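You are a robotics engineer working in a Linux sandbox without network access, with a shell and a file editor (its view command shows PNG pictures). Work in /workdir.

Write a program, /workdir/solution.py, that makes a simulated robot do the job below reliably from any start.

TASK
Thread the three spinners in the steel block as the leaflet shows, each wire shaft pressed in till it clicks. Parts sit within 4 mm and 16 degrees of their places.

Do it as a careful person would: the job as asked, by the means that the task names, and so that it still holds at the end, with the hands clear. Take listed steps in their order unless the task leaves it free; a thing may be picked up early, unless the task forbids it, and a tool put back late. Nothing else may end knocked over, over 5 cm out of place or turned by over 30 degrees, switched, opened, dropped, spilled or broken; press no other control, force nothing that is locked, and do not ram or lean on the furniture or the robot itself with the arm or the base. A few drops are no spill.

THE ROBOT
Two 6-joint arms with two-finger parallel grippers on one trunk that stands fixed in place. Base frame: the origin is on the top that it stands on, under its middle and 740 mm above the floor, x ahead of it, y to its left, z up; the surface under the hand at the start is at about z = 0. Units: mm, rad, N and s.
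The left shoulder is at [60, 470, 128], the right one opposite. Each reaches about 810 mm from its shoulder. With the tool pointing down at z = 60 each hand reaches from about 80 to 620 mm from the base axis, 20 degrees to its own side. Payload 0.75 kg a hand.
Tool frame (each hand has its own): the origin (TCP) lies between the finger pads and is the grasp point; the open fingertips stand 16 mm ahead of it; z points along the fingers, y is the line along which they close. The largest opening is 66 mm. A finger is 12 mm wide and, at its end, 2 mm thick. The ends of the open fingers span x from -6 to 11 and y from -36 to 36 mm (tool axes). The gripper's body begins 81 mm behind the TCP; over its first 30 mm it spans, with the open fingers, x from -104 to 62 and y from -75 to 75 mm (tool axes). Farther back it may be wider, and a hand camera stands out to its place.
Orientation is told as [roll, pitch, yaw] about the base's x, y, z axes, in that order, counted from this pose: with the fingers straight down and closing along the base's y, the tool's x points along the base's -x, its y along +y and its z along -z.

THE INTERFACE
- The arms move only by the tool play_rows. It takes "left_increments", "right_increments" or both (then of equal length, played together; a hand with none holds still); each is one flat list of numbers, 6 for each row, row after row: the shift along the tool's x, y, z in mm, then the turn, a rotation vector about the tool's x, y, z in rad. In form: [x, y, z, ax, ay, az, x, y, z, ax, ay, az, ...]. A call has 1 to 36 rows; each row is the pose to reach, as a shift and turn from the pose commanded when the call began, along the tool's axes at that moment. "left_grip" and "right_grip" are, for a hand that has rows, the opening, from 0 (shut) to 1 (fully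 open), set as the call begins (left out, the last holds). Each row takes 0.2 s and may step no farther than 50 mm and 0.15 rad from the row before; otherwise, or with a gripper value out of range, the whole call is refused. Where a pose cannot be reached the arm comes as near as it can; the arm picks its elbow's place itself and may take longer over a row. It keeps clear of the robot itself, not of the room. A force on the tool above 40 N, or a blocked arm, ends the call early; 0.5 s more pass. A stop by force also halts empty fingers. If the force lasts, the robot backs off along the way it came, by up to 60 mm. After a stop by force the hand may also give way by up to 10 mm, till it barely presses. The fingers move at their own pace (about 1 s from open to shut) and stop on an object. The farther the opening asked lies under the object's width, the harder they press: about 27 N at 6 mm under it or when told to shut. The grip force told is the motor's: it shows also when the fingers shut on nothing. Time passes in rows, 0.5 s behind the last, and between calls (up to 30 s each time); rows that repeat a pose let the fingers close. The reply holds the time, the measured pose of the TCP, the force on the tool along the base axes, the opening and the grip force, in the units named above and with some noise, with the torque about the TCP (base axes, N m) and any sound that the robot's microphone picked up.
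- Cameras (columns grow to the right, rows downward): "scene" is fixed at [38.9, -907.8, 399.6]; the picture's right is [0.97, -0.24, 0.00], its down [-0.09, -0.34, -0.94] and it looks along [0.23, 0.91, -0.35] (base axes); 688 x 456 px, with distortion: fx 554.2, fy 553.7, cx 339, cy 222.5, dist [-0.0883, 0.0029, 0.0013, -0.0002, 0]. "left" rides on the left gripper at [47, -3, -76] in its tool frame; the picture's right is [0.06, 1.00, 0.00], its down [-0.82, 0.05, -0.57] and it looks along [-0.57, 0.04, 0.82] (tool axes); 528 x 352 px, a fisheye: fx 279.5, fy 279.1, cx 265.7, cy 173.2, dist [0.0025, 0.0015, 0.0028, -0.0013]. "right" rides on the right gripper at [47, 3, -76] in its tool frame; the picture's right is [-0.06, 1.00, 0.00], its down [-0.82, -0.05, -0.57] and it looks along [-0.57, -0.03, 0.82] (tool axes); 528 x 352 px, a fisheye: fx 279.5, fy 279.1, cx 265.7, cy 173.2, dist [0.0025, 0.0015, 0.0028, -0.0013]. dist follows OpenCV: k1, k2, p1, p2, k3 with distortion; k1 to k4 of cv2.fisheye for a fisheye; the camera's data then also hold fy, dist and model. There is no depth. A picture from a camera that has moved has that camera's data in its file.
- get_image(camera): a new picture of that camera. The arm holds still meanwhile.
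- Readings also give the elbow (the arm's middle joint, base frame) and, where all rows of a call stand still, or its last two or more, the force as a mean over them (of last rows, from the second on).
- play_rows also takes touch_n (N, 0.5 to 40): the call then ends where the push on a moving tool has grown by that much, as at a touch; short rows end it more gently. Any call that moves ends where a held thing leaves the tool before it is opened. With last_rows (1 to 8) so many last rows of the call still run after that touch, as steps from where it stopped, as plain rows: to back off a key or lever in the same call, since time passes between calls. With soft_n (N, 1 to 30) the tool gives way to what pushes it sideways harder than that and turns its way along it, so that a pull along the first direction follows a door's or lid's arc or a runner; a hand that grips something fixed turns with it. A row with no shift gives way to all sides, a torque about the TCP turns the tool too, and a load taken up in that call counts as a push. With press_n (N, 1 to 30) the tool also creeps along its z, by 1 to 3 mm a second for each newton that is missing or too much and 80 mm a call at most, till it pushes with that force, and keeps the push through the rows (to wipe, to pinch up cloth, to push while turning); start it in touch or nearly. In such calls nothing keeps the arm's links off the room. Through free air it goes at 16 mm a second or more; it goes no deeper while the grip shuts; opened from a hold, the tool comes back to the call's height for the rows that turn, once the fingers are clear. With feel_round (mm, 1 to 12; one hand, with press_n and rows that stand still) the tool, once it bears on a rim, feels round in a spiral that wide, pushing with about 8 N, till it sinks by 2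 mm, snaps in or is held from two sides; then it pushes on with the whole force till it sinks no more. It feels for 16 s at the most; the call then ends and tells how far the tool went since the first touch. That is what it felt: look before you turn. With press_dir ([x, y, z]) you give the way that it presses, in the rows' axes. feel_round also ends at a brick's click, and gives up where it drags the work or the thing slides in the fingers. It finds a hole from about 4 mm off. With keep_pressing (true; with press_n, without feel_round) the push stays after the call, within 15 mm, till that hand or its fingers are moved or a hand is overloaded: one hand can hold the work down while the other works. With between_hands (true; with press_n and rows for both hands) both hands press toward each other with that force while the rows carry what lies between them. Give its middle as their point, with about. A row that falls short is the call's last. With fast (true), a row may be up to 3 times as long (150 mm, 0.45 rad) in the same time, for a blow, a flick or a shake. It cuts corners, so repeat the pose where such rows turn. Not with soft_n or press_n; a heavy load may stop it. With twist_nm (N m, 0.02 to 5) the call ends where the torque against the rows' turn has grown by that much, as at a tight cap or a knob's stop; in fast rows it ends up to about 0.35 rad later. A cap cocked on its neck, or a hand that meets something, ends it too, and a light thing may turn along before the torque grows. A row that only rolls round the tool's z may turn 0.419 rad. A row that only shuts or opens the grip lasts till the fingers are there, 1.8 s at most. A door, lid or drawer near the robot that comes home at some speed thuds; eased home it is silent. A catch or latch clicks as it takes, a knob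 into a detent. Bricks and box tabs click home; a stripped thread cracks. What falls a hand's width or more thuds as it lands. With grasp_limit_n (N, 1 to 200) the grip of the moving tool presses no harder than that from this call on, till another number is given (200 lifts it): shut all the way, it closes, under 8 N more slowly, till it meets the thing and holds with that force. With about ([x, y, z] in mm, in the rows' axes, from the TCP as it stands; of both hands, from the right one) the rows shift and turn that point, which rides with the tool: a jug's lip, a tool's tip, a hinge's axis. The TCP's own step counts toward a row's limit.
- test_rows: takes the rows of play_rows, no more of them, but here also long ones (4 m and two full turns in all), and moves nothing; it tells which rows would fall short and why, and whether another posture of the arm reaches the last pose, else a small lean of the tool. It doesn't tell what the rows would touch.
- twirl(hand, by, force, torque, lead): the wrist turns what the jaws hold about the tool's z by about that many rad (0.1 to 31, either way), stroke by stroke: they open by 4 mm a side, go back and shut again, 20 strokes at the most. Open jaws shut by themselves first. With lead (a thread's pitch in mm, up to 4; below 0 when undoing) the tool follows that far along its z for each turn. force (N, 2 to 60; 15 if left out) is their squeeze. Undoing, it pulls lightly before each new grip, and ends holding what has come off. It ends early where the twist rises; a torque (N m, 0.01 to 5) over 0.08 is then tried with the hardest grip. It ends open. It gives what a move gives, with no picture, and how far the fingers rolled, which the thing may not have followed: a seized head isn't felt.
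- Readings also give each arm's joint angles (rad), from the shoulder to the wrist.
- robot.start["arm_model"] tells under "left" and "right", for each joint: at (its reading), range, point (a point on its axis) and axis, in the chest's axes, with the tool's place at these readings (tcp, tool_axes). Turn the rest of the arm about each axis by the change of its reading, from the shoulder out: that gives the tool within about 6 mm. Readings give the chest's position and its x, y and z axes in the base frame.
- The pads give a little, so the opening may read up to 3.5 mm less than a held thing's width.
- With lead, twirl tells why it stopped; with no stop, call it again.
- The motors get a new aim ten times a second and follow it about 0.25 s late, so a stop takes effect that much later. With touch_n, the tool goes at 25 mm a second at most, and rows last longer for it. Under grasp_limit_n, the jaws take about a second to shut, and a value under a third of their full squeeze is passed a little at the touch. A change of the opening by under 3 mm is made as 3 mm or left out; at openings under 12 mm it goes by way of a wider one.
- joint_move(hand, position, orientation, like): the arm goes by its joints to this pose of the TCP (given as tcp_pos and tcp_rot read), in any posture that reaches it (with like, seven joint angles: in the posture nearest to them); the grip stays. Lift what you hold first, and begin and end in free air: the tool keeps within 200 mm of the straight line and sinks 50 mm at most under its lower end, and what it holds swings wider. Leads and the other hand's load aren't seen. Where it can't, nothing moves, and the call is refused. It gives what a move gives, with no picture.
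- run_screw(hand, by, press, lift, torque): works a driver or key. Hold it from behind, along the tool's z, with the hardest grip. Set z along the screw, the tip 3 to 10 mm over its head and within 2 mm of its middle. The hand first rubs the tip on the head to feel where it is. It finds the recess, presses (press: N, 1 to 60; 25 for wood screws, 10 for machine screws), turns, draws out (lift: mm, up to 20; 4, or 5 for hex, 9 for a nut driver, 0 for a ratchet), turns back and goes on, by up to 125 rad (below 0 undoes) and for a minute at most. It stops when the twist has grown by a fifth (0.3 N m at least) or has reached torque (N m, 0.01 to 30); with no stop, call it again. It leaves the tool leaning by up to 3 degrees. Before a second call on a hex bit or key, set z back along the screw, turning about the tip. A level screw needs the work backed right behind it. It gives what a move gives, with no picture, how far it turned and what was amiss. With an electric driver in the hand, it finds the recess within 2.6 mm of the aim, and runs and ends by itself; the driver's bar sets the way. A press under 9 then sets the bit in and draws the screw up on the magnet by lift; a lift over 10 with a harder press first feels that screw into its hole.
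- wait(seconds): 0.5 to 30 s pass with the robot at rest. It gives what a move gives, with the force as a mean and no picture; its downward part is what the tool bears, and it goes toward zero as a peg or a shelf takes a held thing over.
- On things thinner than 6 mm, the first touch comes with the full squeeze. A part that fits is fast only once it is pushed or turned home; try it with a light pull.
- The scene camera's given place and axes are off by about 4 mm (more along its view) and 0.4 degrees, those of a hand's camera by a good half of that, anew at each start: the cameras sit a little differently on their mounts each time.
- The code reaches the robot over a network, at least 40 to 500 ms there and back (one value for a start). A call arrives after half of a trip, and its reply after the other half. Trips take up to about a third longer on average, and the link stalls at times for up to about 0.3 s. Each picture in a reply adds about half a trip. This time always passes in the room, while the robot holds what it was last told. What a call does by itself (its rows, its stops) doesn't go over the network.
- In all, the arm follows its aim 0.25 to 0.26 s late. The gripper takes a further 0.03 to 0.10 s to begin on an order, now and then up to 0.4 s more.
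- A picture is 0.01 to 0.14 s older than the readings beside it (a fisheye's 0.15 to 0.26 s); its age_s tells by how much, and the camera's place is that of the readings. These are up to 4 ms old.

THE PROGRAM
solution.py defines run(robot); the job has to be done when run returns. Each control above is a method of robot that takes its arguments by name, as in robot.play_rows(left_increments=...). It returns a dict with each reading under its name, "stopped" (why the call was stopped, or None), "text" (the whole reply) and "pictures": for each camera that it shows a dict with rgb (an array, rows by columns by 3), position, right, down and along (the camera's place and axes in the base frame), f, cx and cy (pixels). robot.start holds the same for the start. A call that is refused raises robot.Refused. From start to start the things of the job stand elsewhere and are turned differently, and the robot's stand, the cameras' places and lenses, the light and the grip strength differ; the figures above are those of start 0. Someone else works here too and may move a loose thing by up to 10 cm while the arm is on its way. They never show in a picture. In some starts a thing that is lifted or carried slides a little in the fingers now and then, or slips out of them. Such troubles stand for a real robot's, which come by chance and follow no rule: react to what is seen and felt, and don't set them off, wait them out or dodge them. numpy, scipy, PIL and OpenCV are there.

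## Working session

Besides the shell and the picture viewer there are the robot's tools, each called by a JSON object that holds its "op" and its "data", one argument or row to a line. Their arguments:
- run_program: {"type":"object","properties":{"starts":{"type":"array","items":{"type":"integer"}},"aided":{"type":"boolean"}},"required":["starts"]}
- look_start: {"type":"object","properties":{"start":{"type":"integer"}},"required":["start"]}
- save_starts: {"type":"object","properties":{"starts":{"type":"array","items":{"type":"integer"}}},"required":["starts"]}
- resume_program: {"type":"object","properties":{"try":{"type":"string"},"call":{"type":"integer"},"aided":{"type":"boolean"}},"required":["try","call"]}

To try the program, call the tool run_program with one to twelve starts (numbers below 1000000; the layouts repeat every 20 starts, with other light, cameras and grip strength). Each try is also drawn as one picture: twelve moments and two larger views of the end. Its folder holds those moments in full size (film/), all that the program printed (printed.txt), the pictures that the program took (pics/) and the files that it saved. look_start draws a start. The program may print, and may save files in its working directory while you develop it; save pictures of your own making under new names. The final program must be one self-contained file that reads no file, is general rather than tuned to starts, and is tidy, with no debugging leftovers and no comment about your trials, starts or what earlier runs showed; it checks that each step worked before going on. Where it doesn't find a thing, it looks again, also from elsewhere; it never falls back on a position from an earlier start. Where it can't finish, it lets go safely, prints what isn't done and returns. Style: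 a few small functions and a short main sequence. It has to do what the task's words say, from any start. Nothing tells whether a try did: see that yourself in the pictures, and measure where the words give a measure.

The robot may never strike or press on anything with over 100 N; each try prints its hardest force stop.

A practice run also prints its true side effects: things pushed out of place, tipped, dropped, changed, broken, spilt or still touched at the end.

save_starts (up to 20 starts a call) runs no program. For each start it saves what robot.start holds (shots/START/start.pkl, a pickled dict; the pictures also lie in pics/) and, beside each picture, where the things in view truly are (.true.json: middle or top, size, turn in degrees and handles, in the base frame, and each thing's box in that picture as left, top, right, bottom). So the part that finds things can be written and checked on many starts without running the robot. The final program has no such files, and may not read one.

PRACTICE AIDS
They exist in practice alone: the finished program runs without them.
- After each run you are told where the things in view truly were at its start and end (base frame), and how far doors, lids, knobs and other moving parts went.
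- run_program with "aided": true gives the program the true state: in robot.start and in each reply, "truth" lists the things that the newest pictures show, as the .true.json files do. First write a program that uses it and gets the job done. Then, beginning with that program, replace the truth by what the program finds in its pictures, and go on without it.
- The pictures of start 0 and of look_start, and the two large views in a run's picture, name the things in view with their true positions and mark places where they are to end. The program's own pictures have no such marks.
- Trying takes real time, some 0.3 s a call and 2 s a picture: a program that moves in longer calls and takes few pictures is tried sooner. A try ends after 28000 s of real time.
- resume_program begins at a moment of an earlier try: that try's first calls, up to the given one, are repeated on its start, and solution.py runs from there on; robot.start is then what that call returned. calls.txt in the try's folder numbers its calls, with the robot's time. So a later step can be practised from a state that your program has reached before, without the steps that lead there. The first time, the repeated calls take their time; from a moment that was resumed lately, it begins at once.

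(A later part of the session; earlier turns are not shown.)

```bash
cd /workdir && for r in 036 037 040 049 050 051 052 053; do echo "=== $r"; tail -n 24 runs/${r}_start156/log.txt | cut -c1-330; done; cat dev/devhook.py dev/m9.py
```

```text
=== 036
  128 resumed 128.0 128.0
  137   sharpen brass weight score 0.44 match 0.48 moved [-0.0  0.8  1.9] turned 1.3 tilt 0.1 low 17.9 #0
  137   replanned left brass weight at [306.4 170.6  17.9] tilt 0 cost 0.2 w14 op27 lean -0 slant 0 pad [-0.0  8.0]
  153   shut 12.2 off [ 0.2 -0.7  0.9] [-0.1  0.1 -0.4]
  153   in hand y 0.7 #1
  155    at 0 (0, 0, 0) [ 0.0  0.1 -0.0] [(' skirt', 36.0, 0), ('weight', 30.0, 0), (' skirt', 41.0, 0)]
  157    at 4 (0, 0, 0) [-0.8  0.9 -2.8] [(' skirt', 37.0, 0), ('weight', 31.0, 0), (' skirt', 42.0, 0)]
  160    at 8 (0, 0, 0) [-0.4  0.8 -4.2] [(' skirt', 39.0, 1), ('weight', 34.0, 1), (' skirt', 43.0, 1)]
  164    at 8 (0, 0, 50) [-2.2  1.8 -5.6] []
  170    at 8 (0, 0, -50) [ 1.6  0.8 -3.1] [(' skirt', 39.0, 1), ('weight', 35.0, 1), (' skirt', 44.0, 1)]
  176    at 8 (0, 0, 50) [-1.8  0.1 -3.8] []
  182    at 8 (0, 0, -50) [-0.3  2.6 -4.9] [(' skirt', 38.0, 1), ('weight', 33.0, 1), (' skirt', 42.0, 1)]
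  189    at 8 (0, 0, 50) [-0.3 -1.0 -1.4] []
  195    at 8 (0, 0, -50) [-0.1  2.8 -4.2] [(' skirt', 38.0, 1), ('weight', 34.0, 1), (' skirt', 43.0, 1)]
  201    at 8 (0, 0, 50) [-0.3 -1.2 -0.2] []
  207    at 8 (0, 0, -50) [-0.1  2.5 -3.5] [(' skirt', 38.0, 1), ('weight', 35.0, 1), (' skirt', 43.0, 1)]
  213    at 8 (0, 0, 50) [ 0.9 -2.0  0.6] []
  219    at 8 (0, 0, -50) [ 1.2  1.6 -1.7] [(' skirt', 39.0, 1), ('weight', 36.0, 1), (' skirt', 43.0, 1)]
  223    at 8 (0, 0, 0) [-0.5  0.3 -0.2] [(' skirt', 40.0, 2), ('weight', 38.0, 1), (' skirt', 44.0, 2)]
  226    at 14 (0, 0, 0) [-0.5  0.4 -3.9] [(' skirt', 42.0, 3), ('weight', 40.0, 1), (' skirt', 46.0, 3)]
  229    at 20 (0, 0, 0) [-0.6  1.3 -6.8] [(' skirt', 44.0, 4), ('weight', 43.0, 1), (' skirt', 47.0, 4)]
  232    at 8 (0, 0, 0) [-1.4  1.6 -3.1] [(' skirt', 38.0, 1), ('weight', 35.0, 1), (' skirt', 42.0, 1)]
  234    at 0 (0, 0, 0) [-1.7  1.8  2.3] [(' skirt', 36.0, 0), ('weight', 32.0, 0), (' skirt', 41.0, 0)]
=== 037
  128 resumed 128.0 128.0
  128 left brass weight at [306.7 169.7  15.9] tilt 1 cost 0.6 w14 op27 lean 50 slant 51 pad [ 2.5 10.5]
  128  hold [358.4 139.9  12.0] far 70 cost 4.9 slant 60
  145   holding [2.7 1.7 6.8] [-3.4 -5.4 20.8]
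  156   sharpen brass weight score 0.56 match 0.59 moved [-1.6 -0.0  1.5] turned 1.2 tilt 0.0 low 17.4 #0
  156   replanned left brass weight at [304.8 169.8  17.4] tilt 0 cost 0.5 w14 op27 lean 50 slant 50 pad [2.5 8.0]
  168   shut 12.8 off [ 0.4 -1.8 -0.4] [ 0.1  0.0 -0.1]
  168   in hand y 1.8 #1
  171    lift 6.0 [-0.2 -0.3 -5.6]
  173    lift 11.0 [ -0.9   3.1 -11.1]
  177    lift 17.0 [ -2.0   3.9 -16.3]
  180   along [ 1.1 17.7 22.8 23.1]
  182    loose score 0.44 match 0.56 moved [ 0.4  0.7 -1.6] turned [-2.4 -4.6  0.3] 
  182   held score 0.41 match 0.51 moved [ 0.0  0.6 -1.5] turned [-2.7 -0.0 -0.0] y 0.62 lean 50 op 12.5 #2
  193 True
  193 [(' skirt', [339.0, 236.0, 58.0], 10), ('weight', [297.0, 170.0, 60.0], 6), (' skirt', [375.0, 185.0, 58.0], 9), ('weight', [286.0, 276.0, 56.0], 10), (' shaft', [435.0, 324.0, 101.0], 10)]
=== 040
  128 resumed 128.0 128.0
  137   sharpen brass weight score 0.45 match 0.49 moved [0.1 0.8 2.1] turned 1.3 tilt 0.1 low 18.0 #0
  137   replanned left brass weight at [306.5 170.5  18.0] tilt 0 cost 0.2 w14 op27 lean -0 slant 0 pad [0.0 8.0]
  149   shut 12.2 off [0.3 0.0 0.3] [-0.0  0.2 -0.0]
  149   in hand y -0.0 #1
  155    at 6 23 23 23 [-0.6  1.1  2.4] 12.5 [(' skirt', [347.0, 233.0, 38.0], 1, None), ('weight', [296.0, 175.0, 33.0], 1, None), (' skirt', [373.0, 174.0, 42.0], 1, None)]
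  161    at 9 23 23 23 [-0.8  1.9  3.2] 12.5 [(' skirt', [347.0, 233.0, 39.0], 1, None), ('weight', [295.0, 176.0, 34.0], 1, None), (' skirt', [372.0, 174.0, 43.0], 1, None)]
  168    at 12 23 23 23 [-0.2  2.3  6.7] 12.5 [(' skirt', [347.0, 233.0, 41.0], 2, None), ('weight', [296.0, 176.0, 37.0], 1, None), (' skirt', [373.0, 175.0, 45.0], 2, None)]
  174    at 15 23 23 23 [1.0 0.7 9.1] 12.5 [(' skirt', [348.0, 232.0, 43.0], 3, None), ('weight', [297.0, 175.0, 39.0], 2, None), (' skirt', [375.0, 174.0, 46.0], 3, None)]
  220    at 18 0 23 44 [ 2.7 -2.3 18.6] 12.5 [(' skirt', [349.0, 231.0, 46.0], 5, None), ('weight', [299.0, 172.0, 48.0], 2, None), (' skirt', [376.0, 173.0, 55.0], 5, None)]
  265    at 21 0 23 44 [ 3.8 -2.1 22.9] 12.5 [(' skirt', [352.0, 229.0, 49.0], 6, None), ('weight', [300.0, 171.0, 52.0], 2, None), (' skirt', [378.0, 170.0, 51.0], 6, None)]
=== 049
  158     shut op 9.0 F [-2.8  3.6  5.8] [0.01, -0.01, -0.07] [(' skirt', [348.0, 228.0, 36.0], 0), ('weight', [297.0, 170.0, 30.0], 0), (' skirt', [374.0, 170.0, 41.0], 0)]
  163     lean 54 55.2 [ 4.8 -3.0 -0.2] op 8.6 F [  3.5 -10.3   7.8] [0.72, -0.56, 0.23] [(' skirt', [348.0, 228.0, 36.0], 0), ('weight', [297.0, 170.0, 30.0], 0), (' skirt', [374.0, 170.0, 41.0], 0)]
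  167     lean 50 51.2 [ 5.5 -2.2 -0.3] op 8.3 F [  3.3 -10.5   8.3] [0.74, -0.58, 0.17] [(' skirt', [347.0, 228.0, 36.0], 0), ('weight', [297.0, 170.0, 30.0], 0), (' skirt', [374.0, 170.0, 41.0], 0)]
  171     lean 46 47.2 [ 6.1 -1.6 -0.1] op 8.0 F [  5.2 -11.6   9.0] [0.75, -0.5, 0.27] [(' skirt', [347.0, 228.0, 36.0], 0), ('weight', [297.0, 170.0, 30.0], 0), (' skirt', [374.0, 170.0, 41.0], 0)]
  175     lean 42 43.5 [ 6.7 -0.7  0.0] op 8.0 F [ 3.9 -7.4  9.6] [0.75, -0.52, 0.13] [(' skirt', [347.0, 229.0, 36.0], 0), ('weight', [297.0, 171.0, 30.0], 0), (' skirt', [374.0, 170.0, 41.0], 0)]
  180     lean 38 39.4 [ 7.0  0.1 -0.1] op 7.7 F [ 6.7 -6.8  6.3] [0.77, -0.58, 0.15] [(' skirt', [347.0, 229.0, 36.0], 0), ('weight', [296.0, 171.0, 31.0], 1), (' skirt', [373.0, 171.0, 41.0], 0)]
  184     open op 25.6 F [ 0.4  0.8 -8.4] [-0.35, -0.03, -0.26] [(' skirt', [345.0, 231.0, 36.0], 0), ('weight', [294.0, 174.0, 31.0], 0), (' skirt', [371.0, 173.0, 41.0], 0)]
  198     pressed [ 3.4 -1.7  0.1] op 25.6 F [-0.9 -0.6 16.8] [0.3, 0.07, 0.11] [(' skirt', [345.0, 231.0, 36.0], 0), ('weight', [294.0, 174.0, 31.0], 0), (' skirt', [371.0, 173.0, 41.0], 0)]
  200     shut op 8.3 F [ 0.9 -1.5  8.2] [0.1, 0.06, 0.08] [(' skirt', [346.0, 229.0, 36.0], 0), ('weight', [295.0, 171.0, 30.0], 0), (' skirt', [372.0, 171.0, 41.0], 0)]
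  205     lean 54 55.3 [ 3.7 -0.7 -0.3] op 8.0 F [ 4.0 -9.4  8.6] [0.73, -0.59, 0.25] [(' skirt', [346.0, 229.0, 36.0], 0), ('weight', [295.0, 171.0, 31.0], 1), (' skirt', [372.0, 171.0, 41.0], 0)]
  209     lean 50 51.3 [ 4.5  0.1 -0.2] op 8.0 F [ 2.8 -8.2  9.3] [0.77, -0.59, 0.18] [(' skirt', [346.0, 229.0, 36.0], 0), ('weight', [295.0, 171.0, 31.0], 1), (' skirt', [372.0, 171.0, 41.0], 0)]
  213     lean 46 47.3 [ 5.4  0.6 -0.2] op 7.7 F [ 2.8 -7.3 10.6] [0.78, -0.56, 0.18] [(' skirt', [346.0, 229.0, 36.0], 0), ('weight', [295.0, 171.0, 31.0], 1), (' skirt', [372.0, 171.0, 41.0], 0)]
  217     lean 42 43.4 [ 6.0  1.1 -0.1] op 7.7 F [ 4.2 -3.9  9.3] [0.7, -0.54, 0.12] [(' skirt', [346.0, 229.0, 36.0], 0), ('weight', [295.0, 171.0, 31.0], 2), (' skirt', [372.0, 171.0, 41.0], 0)]
  221     lean 38 39.3 [6.8 1.6 0.2] op 7.4 F [ 3.9 -2.5 10.2] [0.75, -0.51, 0.19] [(' skirt', [346.0, 229.0, 36.0], 0), ('weight', [295.0, 171.0, 31.0], 2), (' skirt', [372.0, 171.0, 41.0], 0)]
  225     open op 26.2 F [ 0.4  2.5 -8.3] [-0.34, -0.06, -0.26] [(' skirt', [344.0, 231.0, 36.0], 0), ('weight', [293.0, 174.0, 31.0], 2), (' skirt', [370.0, 173.0, 41.0], 0)]
  236     pressed [ 3.9 -1.6  0.0] op 26.2 F [-1.5  5.9 18.8] [0.26, 0.11, 0.08] [(' skirt', [344.0, 231.0, 36.0], 0), ('weight', [293.0, 174.0, 31.0], 2), (' skirt', [370.0, 173.0, 41.0], 0)]
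  239     shut op 7.7 F [-1.7  1.0 10.5] [0.01, 0.04, 0.07] [(' skirt', [346.0, 228.0, 36.0], 0), ('weight', [295.0, 170.0, 31.0], 1), (' skirt', [372.0, 170.0, 41.0], 0)]
  243     lean 54 55.4 [ 5.2 -0.6 -0.2] op 7.7 F [ 2.5 -9.3  7.5] [0.81, -0.58, 0.27] [(' skirt', [346.0, 228.0, 36.0], 0), ('weight', [295.0, 170.0, 31.0], 2), (' skirt', [372.0, 170.0, 41.0], 0)]
  247     lean 50 51.5 [ 5.6 -0.3 -0.2] op 7.4 F [ 4.7 -9.4 10.7] [0.75, -0.56, 0.17] [(' skirt', [346.0, 228.0, 36.0], 0), ('weight', [295.0, 170.0, 31.0], 2), (' skirt', [372.0, 170.0, 41.0], 0)]
  251     lean 46 47.2 [ 6.6  0.5 -0.1] op 7.4 F [ 6.1 -7.3  8.0] [0.79, -0.61, 0.18] [(' skirt', [346.0, 228.0, 36.0], 0), ('weight', [295.0, 171.0, 31.0], 2), (' skirt', [372.0, 170.0, 41.0], 0)]
  256     lean 42 43.6 [ 7.1  1.5 -0.1] op 7.0 F [ 4.9 -7.3 10.0] [0.83, -0.59, 0.21] [(' skirt', [346.0, 229.0, 36.0], 0), ('weight', [295.0, 171.0, 31.0], 3), (' skirt', [372.0, 170.0, 41.0], 0)]
  260     lean 38 39.5 [7.9 2.0 0.2] op 6.7 F [ 6.0 -4.4 11.1] [0.8, -0.51, 0.18] [(' skirt', [346.0, 229.0, 36.0], 0), ('weight', [295.0, 171.0, 31.0], 3), (' skirt', [371.0, 170.0, 41.0], 0)]
  264     open op 25.9 F [ 0.9  1.0 -7.5] [-0.3, -0.03, -0.27] [(' skirt', [345.0, 230.0, 36.0], 0), ('weight', [293.0, 173.0, 32.0], 3), (' skirt', [370.0, 172.0, 41.0], 0)]
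  269     end op 25.9 F [ 0.5  3.8 -7.3] [-0.31, 0.11, -0.32] [(' skirt', [345.0, 230.0, 36.0], 0), ('weight', [293.0, 173.0, 32.0], 3), (' skirt', [370.0, 172.0, 41.0], 0)]
=== 050
  128 resumed 128.0 128.0
  139   sharpen brass weight score 0.61 match 0.65 moved [-0.8  1.0  1.9] turned 1.2 tilt 0.0 low 17.8 #0
  139   replanned left brass weight at [305.6 170.8  17.8] tilt 0 cost 0.6 w14 op27 lean 50 slant 50 pad [2.5 8.0]
  139   no way [  65.1   -1.6  146.6 -113.0   26.4  136.1] [ 27.8 -28.8 123.8   0.1  85.1  27.7] (array([10.8, 99.0]), array([31.6, 25.6])) [283.4 182.5  56.7] [241.9 373.3 193.4]
  139 Traceback (most recent call last):
  File "solution.py", line 2368, in run
    bench.room(hand).travel(hand.arm.inverse(grasp.p + [-60, 200, 160], tool_axes(0.0)))
    ~~~~~~~~~~~~~~~~~~~~~~~^^^^^^^^^^^^^^^^^^^^^^^^^^^^^^^^^^^^^^^^^^^^^^^^^^^^^^^^^^^^^
  File "solution.py", line 671, in travel
    raise Stopped('no free way')
<run_path>.Stopped: no free way

=== 051
  128 resumed 128.0 128.0
  138   sharpen brass weight score 0.61 match 0.65 moved [-1.0  1.1  2.1] turned 1.2 tilt 0.0 low 18.0 #0
  138   replanned left brass weight at [305.4 170.9  18.0] tilt 0 cost 0.6 w14 op27 lean 50 slant 50 pad [2.5 8.0]
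  144  hold [363.3 155.0  12.0] far 68 cost 8.8 slant 60
  160    push 4 [ 0.2  0.2 -0.1] [ 0.0 -0.3  0.2] F [-5.9 -8.4 10.2] raw 14 False
  161    push 7 [ 0.7 -0.1 -0.1] [-0.1 -0.7  0.3] F [-1.9 -3.0 13.2] raw 14 False
  162    push 10 [ 0.7 -0.4 -0.0] [-0.3 -0.7  0.3] F [ 1.9  1.1 16.5] raw 17 False
  164    push 13 [ 1.5 -0.8 -0.1] [-0.3 -1.0  0.1] F [10.6 12.8 18.5] raw 25 False
  165    push 16 [ 0.4 -1.0 -0.1] [-0.4 -0.5  0.1] F [-0.3  0.1 22.0] raw 22 False
  166    push 19 [-0.5 -1.2 -0.1] [-0.3 -0.8  0.7] F [-2.6 -3.9 26.9] raw 27 False
  166   holding [0.9 0.7 6.9] [-2.6 -3.9 26.9]
  182   shut 12.5 off [-0.3 -2.8  0.5] [0.5 0.1 0.2]
  182   in hand y 2.9 #1
  182     shut left brass weight at [305.4 170.9  18.0] tilt 0 cost 0.6 w14 op27 lean 50 slant 50 pad [2.5 8.0] op 12.5 F [-4.0  4.3  2.1] [0.0 0.0 0.0] [(' skirt', [346.0, 231.0, 36.0], 0), ('weight', [294.0, 172.0, 30.0], 0), (' skirt', [372.0, 172.0, 41.0], 0)]
  182 limits across
  194     10 closing op 12.5 F [-4.4  5.2 -8.1] [0.5 2.5 4.5] [(' skirt', [347.0, 233.0, 36.0], 0), ('weight', [295.0, 175.0, 30.0], 1), (' skirt', [372.0, 174.0, 41.0], 0)]
  207     10 closing op 12.5 F [ -2.0   0.4 -10.7] [1.1 2.0 5.9] [(' skirt', [347.0, 233.0, 36.0], 0), ('weight', [295.0, 174.0, 30.0], 2), (' skirt', [372.0, 174.0, 41.0], 0)]
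  207 limits upright
  207 limits across
  219     16 closing op 12.2 F [-4.5  3.6 -8.3] [ 0.6  3.3 10.6] [(' skirt', [346.0, 234.0, 36.0], 0), ('weight', [294.0, 176.0, 30.0], 4), (' skirt', [371.0, 175.0, 41.0], 0)]
  232     16 closing op 12.2 F [-2.7  3.1 -9.0] [ 1.0  2.5 12.0] [(' skirt', [346.0, 234.0, 36.0], 0), ('weight', [295.0, 175.0, 30.0], 5), (' skirt', [371.0, 175.0, 41.0], 0)]
  232 limits upright
  236     end op 25.9 F [0.1 0.7 0.0] [4.1 0.1 3.4] [(' skirt', [346.0, 233.0, 36.0], 0), ('weight', [295.0, 175.0, 30.0], 6), (' skirt', [371.0, 175.0, 41.0], 0)]
=== 052
  160    push 4 [-0.1 -0.1 -0.1] [ 0.1 -0.4  0.3] F [10.7 12.8  8.3] raw 19 False
  161    push 7 [ 1.2 -0.7  0.2] [-0.3 -0.7  0.2] F [-0.1  1.8 12.1] raw 12 False
  162    push 10 [ 0.9 -1.5 -0.1] [-0.5 -0.9  0.2] F [14.9 17.5 15.2] raw 28 False
  162   holding [2.1 1.0 7.1] [14.9 17.5 15.2]
  184   shut 12.8 off [-0.5 -0.6  1.1] [ 0.2 -0.2  0.1]
  184   in hand y 0.6 #1
  184     shut left brass weight at [305.7 170.8  17.7] tilt 0 cost 0.7 w14 op27 lean 45 slant 45 pad [0.7 7.2] op 12.8 F [ 0.6  4.2 -0.7] [0.0 0.0 0.0] [(' skirt', [346.0, 232.0, 36.0], 0), ('weight', [294.0, 173.0, 30.0], 0), (' skirt', [372.0, 173.0, 41.0], 0)]
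  185     push 6 op 12.5 F [-3.5  2.8 -6.7] [ 1.5 -3.1  1.9] [(' skirt', [347.0, 229.0, 37.0], 1), ('weight', [296.0, 170.0, 32.0], 1), (' skirt', [374.0, 171.0, 42.0], 1)]
  193       rocked 8 op 12.5 F [-6.4 12.9 -7.6] [ 4.4 -4.4  3.3] [(' skirt', [348.0, 228.0, 37.0], 0), ('weight', [298.0, 168.0, 31.0], 1), (' skirt', [376.0, 170.0, 42.0], 0)]
  201       rocked 16 op 12.2 F [-1.0 13.9 -8.0] [ 6.6 -3.5  4.0] [(' skirt', [348.0, 228.0, 36.0], 0), ('weight', [297.0, 168.0, 30.0], 1), (' skirt', [375.0, 170.0, 41.0], 0)]
  203     push 12 op 12.2 F [-7.8 13.9 -7.2] [ 7.0 -6.6  6.1] [(' skirt', [348.0, 225.0, 38.0], 1), ('weight', [298.0, 165.0, 32.0], 1), (' skirt', [376.0, 168.0, 42.0], 1)]
  211       rocked 8 op 12.2 F [-2.2 10.5 -8.8] [10.3 -9.2 10.1] [(' skirt', [349.0, 223.0, 38.0], 1), ('weight', [301.0, 162.0, 33.0], 2), (' skirt', [378.0, 166.0, 42.0], 1)]
  214    >> stopped in row 6 (left hand): the held thing left the tool; the commanded pose is now the measured one
  214 Traceback (most recent call last):
  File "solution.py", line 2385, in run
    hand.send(np.vstack([aim + path - path[-1], aim, aim])); tell('  rocked', amp)
    ~~~~~~~~~^^^^^^^^^^^^^^^^^^^^^^^^^^^^^^^^^^^^^^^^^^^^^^
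  File "solution.py", line 323, in send
    self.play(part, **options)
    ~~~~~~~~~^^^^^^^^^^^^^^^^^
  File "solution.py", line 340, in play
    raise Stopped(why)
<run_path>.Stopped: stopped in row 6 (left hand): the held thing left the tool; the commanded pose is now the measured one

=== 053
  156     lean 56 56.0 [0.3 1.1 0.5] op 10.2 F [ 3.3  0.8 14.9] [-0.04, 0.05, -0.11] [(' skirt', [345.0, 233.0, 36.0], 0), ('weight', [294.0, 176.0, 30.0], 0), (' skirt', [371.0, 175.0, 41.0], 0)]
  158     lean 51 50.7 [-0.3  0.8 -0.3] op 10.2 F [-4.9  2.4  2.5] [-0.03, -0.64, 0.14] [(' skirt', [345.0, 233.0, 36.0], 0), ('weight', [294.0, 176.0, 30.0], 0), (' skirt', [371.0, 175.0, 41.0], 0)]
  161     lean 46 45.8 [-0.4  0.6 -0.3] op 10.2 F [-2.1  1.1  0.9] [0.07, -0.61, 0.13] [(' skirt', [345.0, 233.0, 36.0], 0), ('weight', [294.0, 176.0, 30.0], 0), (' skirt', [371.0, 175.0, 41.0], 0)]
  163     lean 41 40.9 [-0.0  0.5  0.1] op 9.9 F [-8.9  7.4 12.7] [0.22, -0.39, 0.13] [(' skirt', [345.0, 233.0, 36.0], 0), ('weight', [294.0, 176.0, 30.0], 1), (' skirt', [371.0, 175.0, 41.0], 0)]
  166     lean 36 35.9 [0.3 0.4 0.4] op 9.6 F [-8.0  8.6 15.7] [0.29, -0.22, 0.12] [(' skirt', [345.0, 233.0, 36.0], 0), ('weight', [294.0, 176.0, 30.0], 1), (' skirt', [371.0, 174.0, 41.0], 0)]
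  168     lean 31 30.8 [0.7 0.4 0.7] op 9.3 F [-7.5 10.3 12.7] [-0.34, -0.18, -0.34] [(' skirt', [345.0, 233.0, 36.0], 0), ('weight', [294.0, 175.0, 30.0], 2), (' skirt', [371.0, 174.0, 41.0], 0)]
  172     open op 26.2 F [ 4.8 -8.0 -7.6] [-0.38, -0.07, -0.21] [(' skirt', [345.0, 233.0, 36.0], 0), ('weight', [294.0, 176.0, 30.0], 2), (' skirt', [371.0, 175.0, 41.0], 0)]
  186     shut [ 0.4 -0.1  0.6] op 10.2 F [-2.3  5.7  3.6] [0.06, 0.2, -0.12] [(' skirt', [345.0, 233.0, 36.0], 0), ('weight', [294.0, 175.0, 30.0], 2), (' skirt', [371.0, 174.0, 41.0], 0)]
  189     lean 56 56.2 [0.7 0.5 1.9] op 10.2 F [ 2.1 -1.3 18.0] [0.07, 0.4, -0.04] [(' skirt', [345.0, 233.0, 36.0], 0), ('weight', [294.0, 175.0, 30.0], 2), (' skirt', [371.0, 174.0, 41.0], 0)]
  191     lean 51 51.1 [-0.0  0.2  0.2] op 10.2 F [-3.8  2.3  1.6] [-0.05, -0.38, 0.09] [(' skirt', [345.0, 233.0, 36.0], 0), ('weight', [294.0, 175.0, 30.0], 2), (' skirt', [371.0, 174.0, 41.0], 0)]
  194     lean 46 46.1 [-0.3  0.4 -0.1] op 10.2 F [-3.1  1.0  1.1] [0.13, -0.63, 0.2] [(' skirt', [345.0, 233.0, 36.0], 0), ('weight', [294.0, 176.0, 30.0], 2), (' skirt', [371.0, 175.0, 41.0], 0)]
  196     lean 41 41.2 [ 0.4 -0.2  0.1] op 9.9 F [-13.0   8.5  15.6] [0.28, -0.35, 0.18] [(' skirt', [345.0, 233.0, 36.0], 0), ('weight', [294.0, 175.0, 30.0], 3), (' skirt', [371.0, 174.0, 41.0], 0)]
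  199     lean 36 36.2 [ 1.1 -0.3  0.3] op 9.6 F [-8.0  5.8 14.8] [0.29, -0.25, 0.14] [(' skirt', [345.0, 233.0, 36.0], 0), ('weight', [295.0, 175.0, 30.0], 3), (' skirt', [371.0, 174.0, 41.0], 0)]
  201     lean 31 31.2 [ 1.3 -0.0  0.6] op 9.3 F [-1.7  6.6 10.2] [-0.37, -0.23, -0.3] [(' skirt', [345.0, 233.0, 36.0], 0), ('weight', [295.0, 175.0, 30.0], 4), (' skirt', [371.0, 174.0, 41.0], 0)]
  205     open op 26.2 F [ 5.1 -7.9 -6.5] [-0.33, -0.08, -0.19] [(' skirt', [346.0, 234.0, 36.0], 0), ('weight', [295.0, 177.0, 30.0], 4), (' skirt', [372.0, 176.0, 41.0], 0)]
  216     shut [0.5 0.5 0.2] op 10.2 F [-3.4  4.9  3.8] [-0.02, -0.14, 0.16] [(' skirt', [345.0, 233.0, 36.0], 0), ('weight', [295.0, 175.0, 31.0], 4), (' skirt', [371.0, 174.0, 41.0], 0)]
  218     lean 56 56.4 [1.0 0.3 1.0] op 10.2 F [ 2.0  1.2 13.2] [-0.1, -0.23, -0.01] [(' skirt', [345.0, 233.0, 36.0], 0), ('weight', [295.0, 175.0, 30.0], 4), (' skirt', [371.0, 174.0, 41.0], 0)]
  221     lean 51 50.9 [ 0.2  0.3 -0.6] op 10.2 F [-1.1  0.8  0.4] [0.02, -0.66, 0.06] [(' skirt', [345.0, 233.0, 36.0], 0), ('weight', [295.0, 175.0, 30.0], 4), (' skirt', [371.0, 174.0, 41.0], 0)]
  223     lean 46 45.8 [-0.1 -0.1 -0.3] op 10.2 F [-6.6  6.5  3.7] [0.1, -0.54, 0.11] [(' skirt', [345.0, 233.0, 36.0], 0), ('weight', [295.0, 175.0, 31.0], 4), (' skirt', [371.0, 174.0, 41.0], 0)]
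  226     lean 41 41.2 [ 0.6 -0.2 -0.1] op 9.9 F [-9.0  8.5 15.5] [0.2, -0.39, 0.12] [(' skirt', [346.0, 232.0, 36.0], 0), ('weight', [295.0, 174.0, 31.0], 5), (' skirt', [372.0, 174.0, 41.0], 0)]
  228     lean 36 35.9 [ 1.3 -0.5  0.4] op 9.6 F [-4.8  3.0 12.7] [0.38, -0.17, 0.21] [(' skirt', [346.0, 232.0, 36.0], 0), ('weight', [295.0, 174.0, 31.0], 5), (' skirt', [372.0, 174.0, 41.0], 0)]
  231     lean 31 30.9 [ 1.4 -0.5  0.5] op 9.3 F [-4.5  6.9 12.5] [-0.11, -0.27, -0.08] [(' skirt', [346.0, 232.0, 36.0], 0), ('weight', [296.0, 174.0, 31.0], 6), (' skirt', [372.0, 174.0, 41.0], 0)]
  235     open op 26.2 F [ 6.7 -9.3 -4.9] [-0.28, -0.03, -0.13] [(' skirt', [346.0, 233.0, 36.0], 0), ('weight', [296.0, 174.0, 31.0], 6), (' skirt', [372.0, 174.0, 41.0], 0)]
  240     end op 26.2 F [ 5.1 -8.3 -8.1] [0.07, 0.27, -0.16] [(' skirt', [346.0, 233.0, 36.0], 0), ('weight', [296.0, 174.0, 31.0], 6), (' skirt', [372.0, 174.0, 41.0], 0)]
import pickle, time, traceback, os
np.set_printoptions(precision=1, suppress=True, linewidth=250, floatmode='fixed')
SHOTS, LOG, FITS, POINTS, NOW = [], [], [], [], [0.0, 0]
LOGFILE = open('log.txt', 'w')
def note(*words, fits=()):
    print('%5.0f' % NOW[0], *words, *['#%d' % (len(FITS) + k) for k in range(len(fits))], file=LOGFILE, flush=True)
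    for seen, views in fits:
        FITS.append(dict(shape=seen.shape.kind + ' ' + seen.shape.colour, points=seen.shape.points, p=seen.p.copy(), R=seen.R.copy(), score=seen.score, views=[(v.number, v.p.copy(), v.R.copy(), v.tool_p.copy(), v.tool_R.copy()) for v in views], word=str(words[0])))
def grasp_text(g):
    held = g.thing.in_frame(g.p, g.R)
    return '%s %s at %s tilt %.0f cost %.1f w%.0f op%.0f lean %.0f slant %.0f pad %s' % (g.hand.name, g.thing.shape, g.thing.p, np.degrees(np.arccos(min(g.thing.axis[2], 1))), g.cost, g.site.width, g.opening, np.degrees(np.arctan2(-held.axis[0], -held.axis[2])), np.degrees(np.arccos(-g.R[2, 2])), held.at(g.site.touch.mean(0))[::2])
Grasp.__str__ = grasp_text
TRUTH = {}
_look = Hand.look
def _look2(self):
    get = self.robot.get_image
    def spy(**k):
        r = get(**k); TRUTH[len(SHOTS)] = r.get('truth'); return r
    class Proxy:
        get_image = staticmethod(spy)
    robot, self.robot = self.robot, Proxy
    try: v = _look(self)
    finally: self.robot = robot
    v.number = len(SHOTS); NOW[1] += 1
    SHOTS.append(dict(side=self.side, read=v.read, opening=v.opening, t=NOW[0]))
    return v
Hand.look = _look2
_read = Hand.read
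def _logged(self, reply):
    _read(self, reply)
    if reply['t'] != NOW[0]: NOW[:] = reply['t'], NOW[1] + 1
    for line in reply.get('text', '').splitlines():
        if line.strip() and not line.startswith(('t:', 'left_', 'right_', 'chest', 'stops so far', 'head pan', 'left joints allow', 'right joints allow', 'truth')): note('   >>', line[:400])
    LOG.append(dict(side=self.side, t=reply['t'], q=self.q.copy(), aim=getattr(self, 'going', self.q).copy(), F=np.r_[reply[self.name + '_force'], reply[self.name + '_moment']], lag=self.lag.copy(), op=self.opening, gf=reply[self.name + '_gripper_force']))
Hand.read = _logged
_init = Hand.__init__
def _init2(self, robot, name):
    robot.start.setdefault('pictures', {})
    if name not in robot.start['pictures']: robot.start['pictures'][name] = dict(f=279.5, fy=279.1, cx=265.7, cy=173.2, dist=[0.0025, 0.0015, 0.0028, -0.0013])
    _init(self, robot, name)
Hand.__init__ = _init2
SHAPES = {str(x): x for st in STEPS for x in st.values()}
SHAPES.update({str(BOARD): BOARD, str(BLOCK): BLOCK})
def state_of(b):
    f = lambda x: (str(x.shape), x.p.copy(), x.R.copy())
    return dict(t=NOW[0], hands={h.side: dict(errors=h.errors, mounts=list(h.mounts), grey=h.grey, lag=h.lag.copy(), aim=h.aim.copy(), lens=h.lens.__dict__, arm=dict(h.arm.__dict__)) for h in b.hands},
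                stacks={c: [f(x) for x in s] for c, s in b.stacks.items()}, loose=[f(x) for x in b.loose], boards={s: f(x) for s, x in b.boards.items()}, block=b.block and f(b.block), leaflet=b.leaflet and b.leaflet.__dict__)
def checkpoint(b): POINTS.append(state_of(b))
def dump(b): pickle.dump(dict(shots=SHOTS, log=LOG, fits=FITS, points=POINTS, truth=TRUTH, last=state_of(b)), open('D.pkl', 'wb'))
def restore(b, S):
    g = lambda x: Sighting(SHAPES.get(x[0], BLOCK), x[1], x[2])
    for h in b.hands:
        d = dict(S['hands'][h.side]); h.lens.__dict__.update(d.pop('lens')); h.arm.__dict__.update(d.pop('arm')); h.__dict__.update(d); h.going = h.aim; h.arm.offsets = h.errors[:6]
    b.stacks = {c: [g(x) for x in s] for c, s in S['stacks'].items()}; b.loose = [g(x) for x in S['loose']]; b.boards = {s: g(x) for s, x in S['boards'].items()}; b.block = g(S['block'])
    b.leaflet = Slab(S['leaflet']['middle'], S['leaflet']['axes'], S['leaflet']['half'])
def resumed(robot, b):
    if robot.start['t'] < 5: return False
    S = min([S for run in open('/workdir/dev/resume.txt').read().split() for S in pickle.load(open('/workdir/runs/%s/D.pkl' % run, 'rb'))['points']], key=lambda S: abs(S['t'] - robot.start['t']))
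    note('resumed', S['t'], robot.start['t']); restore(b, S); return True

_get_ready, _add_part, _align, _run, BENCH, TURNS = get_ready, add_part, align_blades, run, [], {}
def get_ready(bench):
    BENCH.append(bench)
    if not resumed(bench.hands[0].robot, bench): _get_ready(bench)
def add_part(bench, colour, shape):
    TURNS[colour] = TURNS.get(colour, 0) + 1
    if len(bench.stacks[colour]) < TURNS[colour]:
        checkpoint(bench); note('=====', colour, shape, 'cpu %.0f calls %d' % (time.process_time(), NOW[1])); _add_part(bench, colour, shape)
def align_blades(bench, colour, **k):
    checkpoint(bench); note('===== align', colour, k); _align(bench, colour, **k)
def run(robot):
    try: _run(robot)
    except Exception: note(traceback.format_exc()); print(traceback.format_exc()[-600:])
    finally: dump(BENCH[0])
```

```bash
cd /workdir; cat dev/resume.txt; head -3 runs/053_start156/calls.txt; grep -n -E " 12[6-9]\.[0-9] s| 13[0-2]\.[0-9] s" runs/036_start156/calls.txt runs/053_start156/calls.txt | head -20; cat runs/053_start156/printed.txt | head; sed -n 1,12p runs/053_start156/log.txt | cut -c1-250; grep -n "PEGS\b" src/*.py | head -4; grep -n -A3 "^PEGS" src/*.py; sed -n '/^class Room/,$p' src/50_room.py | grep -v '#D$'; grep -n -B1 -A8 "^WEIGHT" src/55_shapes.py; sed -n '/^def has_come_along/,/^$/p' src/*.py
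```

```text
035_start1561 1.0 s joint_move
2 2.0 s joint_move
3 5.3 s play_rows
runs/036_start156/calls.txt:62:62 128.0 s play_rows
runs/036_start156/calls.txt:63:63 129.7 s play_rows
runs/053_start156/calls.txt:62:62 128.0 s play_rows
runs/053_start156/calls.txt:63:63 129.6 s play_rows
  128 resumed 128.0 128.0
  138   sharpen brass weight score 0.61 match 0.64 moved [-0.7  1.0  1.7] turned 1.2 tilt 0.0 low 17.6 #0
  138   replanned left brass weight at [305.7 170.8  17.6] tilt 0 cost 0.6 w14 op27 lean 50 slant 50 pad [2.5 8.0]
  141     start [305.7 170.8  17.6] op 26.9 F [-2.0 -0.9 -1.2] [0.0, -0.24, 0.26] [(' skirt', [346.0, 231.0, 36.0], 0), ('weight', [295.0, 173.0, 30.0], 0), (' skirt', [372.0, 172.0, 41.0], 0)]
  153     shut [ 0.3 -0.1 -0.3] op 10.6 F [-2.4  3.0  2.5] [0.02, 0.11, -0.05] [(' skirt', [345.0, 232.0, 36.0], 0), ('weight', [294.0, 175.0, 30.0], 0), (' skirt', [371.0, 174.0, 41.0], 0)]
  156     lean 56 56.0 [0.3 1.1 0.5] op 10.2 F [ 3.3  0.8 14.9] [-0.04, 0.05, -0.11] [(' skirt', [345.0, 233.0, 36.0], 0), ('weight', [294.0, 176.0, 30.0], 0), (' skirt', [371.0, 175.0, 41.0], 0)]
  158     lean 51 50.7 [-0.3  0.8 -0.3] op 10.2 F [-4.9  2.4  2.5] [-0.03, -0.64, 0.14] [(' skirt', [345.0, 233.0, 36.0], 0), ('weight', [294.0, 176.0, 30.0], 0), (' skirt', [371.0, 175.0, 41.0], 0)]
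  161     lean 46 45.8 [-0.4  0.6 -0.3] op 10.2 F [-2.1  1.1  0.9] [0.07, -0.61, 0.13] [(' skirt', [345.0, 233.0, 36.0], 0), ('weight', [294.0, 176.0, 30.0], 0), (' skirt', [371.0, 175.0, 41.0], 0)]
  163     lean 41 40.9 [-0.0  0.5  0.1] op 9.9 F [-8.9  7.4 12.7] [0.22, -0.39, 0.13] [(' skirt', [345.0, 233.0, 36.0], 0), ('weight', [294.0, 176.0, 30.0], 1), (' skirt', [371.0, 175.0, 41.0], 0)]
  166     lean 36 35.9 [0.3 0.4 0.4] op 9.6 F [-8.0  8.6 15.7] [0.29, -0.22, 0.12] [(' skirt', [345.0, 233.0, 36.0], 0), ('weight', [294.0, 176.0, 30.0], 1), (' skirt', [371.0, 174.0, 41.0], 0)]
  168     lean 31 30.8 [0.7 0.4 0.7] op 9.3 F [-7.5 10.3 12.7] [-0.34, -0.18, -0.34] [(' skirt', [345.0, 233.0, 36.0], 0), ('weight', [294.0, 175.0, 30.0], 2), (' skirt', [371.0, 174.0, 41.0], 0)]
  172     open op 26.2 F [ 4.8 -8.0 -7.6] [-0.38, -0.07, -0.21] [(' skirt', [345.0, 233.0, 36.0], 0), ('weight', [294.0, 176.0, 30.0], 2), (' skirt', [371.0, 175.0, 41.0], 0)]
src/62_finding.py:48:PEGS = {-1: [(x, y, top) for x, top in ((5, 70), (-70, 32)) for y in (-62, 0, 62)],
src/64_bench.py:24:        self.views, self.boards = views, {side: find_board(views, wood, side) for side in PEGS}
src/64_bench.py:86:                  for side, board in self.boards.items() for x, y, top in PEGS[side]]
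src/70_picking.py:101:        for x, y, top in PEGS[side] + RACK * (side < 0):
src/62_finding.py:48:PEGS = {-1: [(x, y, top) for x, top in ((5, 70), (-70, 32)) for y in (-62, 0, 62)],
src/62_finding.py-49-        1: [(55, y, 78) for y in (-62, 0, 62)] + [(-18, y, 30) for y in (-46, 0, 46)]
src/62_finding.py-50-        + [(-70, y, 30) for y in (-69, -23, 23, 69)]}
src/62_finding.py-51-RACK = [(85.0, y, RACK_TOP) for y in (-62, 0, 62)]
class Room:
    """What one hand has to keep clear of: balls (x, y, z, radius), slabs, the table and the robot."""

    def __init__(self, hand, other, balls=(), slabs=()):
        p, _, elbow, wrist = other.arm.forward(other.joints)
        robot = [rod((0, 0, 0), (-150, 0, 500), 60, 40), rod(other.arm.shoulder, elbow, 70, 50),
                 rod(elbow, wrist, 60, 50), rod(wrist, p, 110, 50)]
        self.hand, self.balls, self.slabs = hand, np.vstack(robot + list(balls)), [WALL, Stand(hand.arm), *slabs]
        self.sunk = 0.0

    def to_slabs(self, points):
        points = points + self.sunk * UP
        return np.min([points[..., 2]] + [s.gap(points) for s in self.slabs], 0)

    def to_balls(self, points, balls):
        return (cdist(points.reshape(-1, 3), balls[:, :3]) - balls[:, 3]).min(1, initial=99).reshape(points.shape[:-1])

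    def gaps(self, q, opening, load=None):
        """For each posture: the least gap of the fingers with their load (in the tool's frame), and of the rest."""
        if len(q) > 40:
            return np.hstack([self.gaps(part, opening, load) for part in np.array_split(q, len(q) // 40 + 1)])
        p, R, elbow, wrist = self.hand.arm.forward(q)
        near = self.balls[cdist((p + wrist) / 2, self.balls[:, :3]).min(0) < 220 + self.balls[:, 3]]
        local, radii = ((near[:, :3] - p[:, None]) @ R).astype(np.float32), near[:, 3].astype(np.float32)
        gaps = [np.minimum((solid.gap(local, opening) - radii).min(1, initial=99),
                           self.to_slabs(p[:, None] + solid.edges(opening) @ flip(R)).min(1)) for solid in GRIPPER]
        forearm = np.linspace(elbow, wrist, 9, axis=1)
        gaps.append(np.minimum(self.to_balls(forearm, self.balls[self.balls[:, 2] + self.balls[:, 3] > 60]),
                               self.to_slabs(forearm)).min(1) - FOREARM_RADIUS)
        front = np.minimum(gaps[0], gaps[1])
        if load is not None:
            points = p[:, None] + load @ flip(R)
            gap = np.minimum(self.to_balls(points, near), self.to_slabs(points))
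            front = np.minimum(front, gap.min(1) - LOAD_RADIUS)
        return front, np.min(gaps[2:], 0)

    def room_at(self, q, opening, load=None, margin=0.02):
        """The least gap of anything on the arm; far below zero outside the arm's limits."""
        fine, gap = self.hand.arm.allows(q, margin), np.full(len(q), -99.0)
        if fine.any():
            front, rest = self.gaps(q[fine], opening, load)
            gap[fine] = np.minimum(front, rest - 4)
        return gap

    def route(self, goal, wanted):
        """Postures to pass on the way to a goal, with more room the farther they are from both ends; or None."""
        ends, opening = np.array([self.hand.joints, goal]), self.hand.opening
        load = self.hand.held and self.hand.held.load()
        margin = min(self.hand.arm.to_ends(ends).min() - 0.02, 0.02)
        at_ends = self.room_at(ends, opening, load, margin)
        p, R = self.hand.arm.forward(ends)[:2]

        def free(q):
            away = cdist(q * LEVER, ends * LEVER)
            least = np.minimum(wanted, (at_ends - 1 + 0.08 * away).min(1))
            return self.room_at(q, opening, load, margin) > np.where(away.min(1) < 150, least, np.maximum(least, 0))

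        raised = [np.r_[waist, 0.0, 1.35, end[3:]] for waist in (*ends[:, 0], 0.8) for end in ends]
        above = np.vstack(raised + [self.hand.arm.inverse(p + rise * UP - back * R[..., 2], R)
                                    for rise in (0, 25, 60, 120, 200) for back in (0, 40) if rise or back])
        way = shortest_way(np.vstack([ends, above[free(above)]]), free)
        return grown_way(ends, free) if way is None else way

    def travel(self, goal):
        for wanted, step in ((22.0, 36.0), (12.0, 24.0), (6.0, 14.0), (2.5, 8.0)):
            way = self.route(goal, wanted)
            if way is not None:
                return self.hand.swing(way, step)
        raise Stopped('no free way')

    def pictures_from(self, postures):
        views = []
        for q in postures:
            self.travel(q)
            views.append(self.hand.look())
        return views


def passable(a, b, free):
    return free(np.linspace(a, b, int(np.linalg.norm((b - a) * LEVER) / 12) + 3)[1:-1]).all()


def shortest_way(nodes, free, known=()):
    """The nodes after the first on the shortest free way to the second; links are checked only as they come up."""
    length, checked = cdist(nodes * LEVER, nodes * LEVER) + 30, set(known)
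    while True:
        before = sparse.csgraph.dijkstra(length, indices=1, return_predecessors=True)[1]
        if before[0] < 0:
            return None
        way = [0]
        while way[-1] != 1:
            way.append(before[way[-1]])
        for a, b in zip(way, way[1:]):
            if (a, b) not in checked and not passable(nodes[a], nodes[b], free):
                length[a, b] = length[b, a] = 0
                break
            checked.add((a, b))
        else:
            return nodes[way[1:]]


def grown_way(ends, free, rounds=120):
    """A way between two postures, found by growing a tree of free steps from each till they meet; or None."""
    rng, trees = np.random.default_rng(0), [[[end]] for end in ends]
    for k in range(rounds):
        tips = [np.array([branch[-1] for branch in tree]) for tree in trees]
        own, other = tips[k % 2], tips[1 - k % 2]
        aims = rng.choice(np.vstack(tips), 10) + rng.normal(size=(10, 6)) * rng.uniform(40, 300) / LEVER
        nearest = cdist(aims * LEVER, own * LEVER).argmin(1)
        steps = own[nearest] + unit((aims - own[nearest]) * LEVER) / LEVER * np.arange(12, 121, 12)[:, None, None]
        counts = free(steps.reshape(-1, 6)).reshape(-1, 10).cumprod(0).sum(0)
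        grown = [trees[k % 2][nearest[j]] + [steps[counts[j] - 1, j]] for j in np.flatnonzero(counts)]
        trees[k % 2] += grown
        for branch in grown[:3]:
            met = trees[1 - k % 2][np.linalg.norm((other - branch[-1]) * LEVER, axis=1).argmin()]
            if passable(branch[-1], met[-1], free):
                inner = (branch + met[::-1])[::-1 if k % 2 else 1][1:-1]
                order = [0, *range(2, len(inner) + 2), 1]
                return shortest_way(np.vstack([ends, inner]), free, zip(order, order[1:]))
    return None
118-BULLET = lathe((5.6, 0), (6.55, 2), (6.8, 6), (6.75, 12.5), (5.9, 19.4), (3.7, 25.3))
119:WEIGHT = Shape('weight', 'brass', [Piece(BULLET, 'brass', 44)] + holes(25.3))
120-WIRE_TIP, EYE_END = 141.0, -17.0
121-WIRE = Shape('wire', 'steel', [Piece(lathe((3.6, 0), (3.6, 39.5)), 'steel', 40, 0.5),
122-                               Piece(lathe((6, -3), (6, 0)), 'brass', 24),
123-                               Piece(lathe((3.9, 39.5), (1.3, 43.5)), 'brass', 16),
124-                               Piece([(0, 0, 46), (0, 0, WIRE_TIP)], 'steel', 30)])
125-
126-
127-# ---------------------------------------------------------------- fitting a shape's outline to pictures
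def has_come_along(before, after, board, point):
    """Whether the part of a board round this point has moved with the hand from one picture to the other."""
    sheet = np.r_[point[:2], BOARD_TOP] + grid(np.arange(-75, 76, 1.5), np.arange(-75, 76, 1.5), 0).reshape(101, 101, 3)
    first = grain(before, sheet) * (Slab(board.p, board.R, (114, 104, 50)).gap(sheet) < 0)
    move = after.tool_p - before.tool_p
    seconds = [grain(after, sheet + share * move) * (first != 0) for share in (0, 0.6, 0.8, 1)]
    alike = [(first * second).sum() / np.sqrt((first ** 2 * (second != 0)).sum() * (second ** 2).sum() + 100)
             for second in seconds]
    note('  along', np.array(alike) * 100)  #D
    return seconds[0].any() and max(alike[1:]) > max(alike[0], 0.1) + 0.1
```

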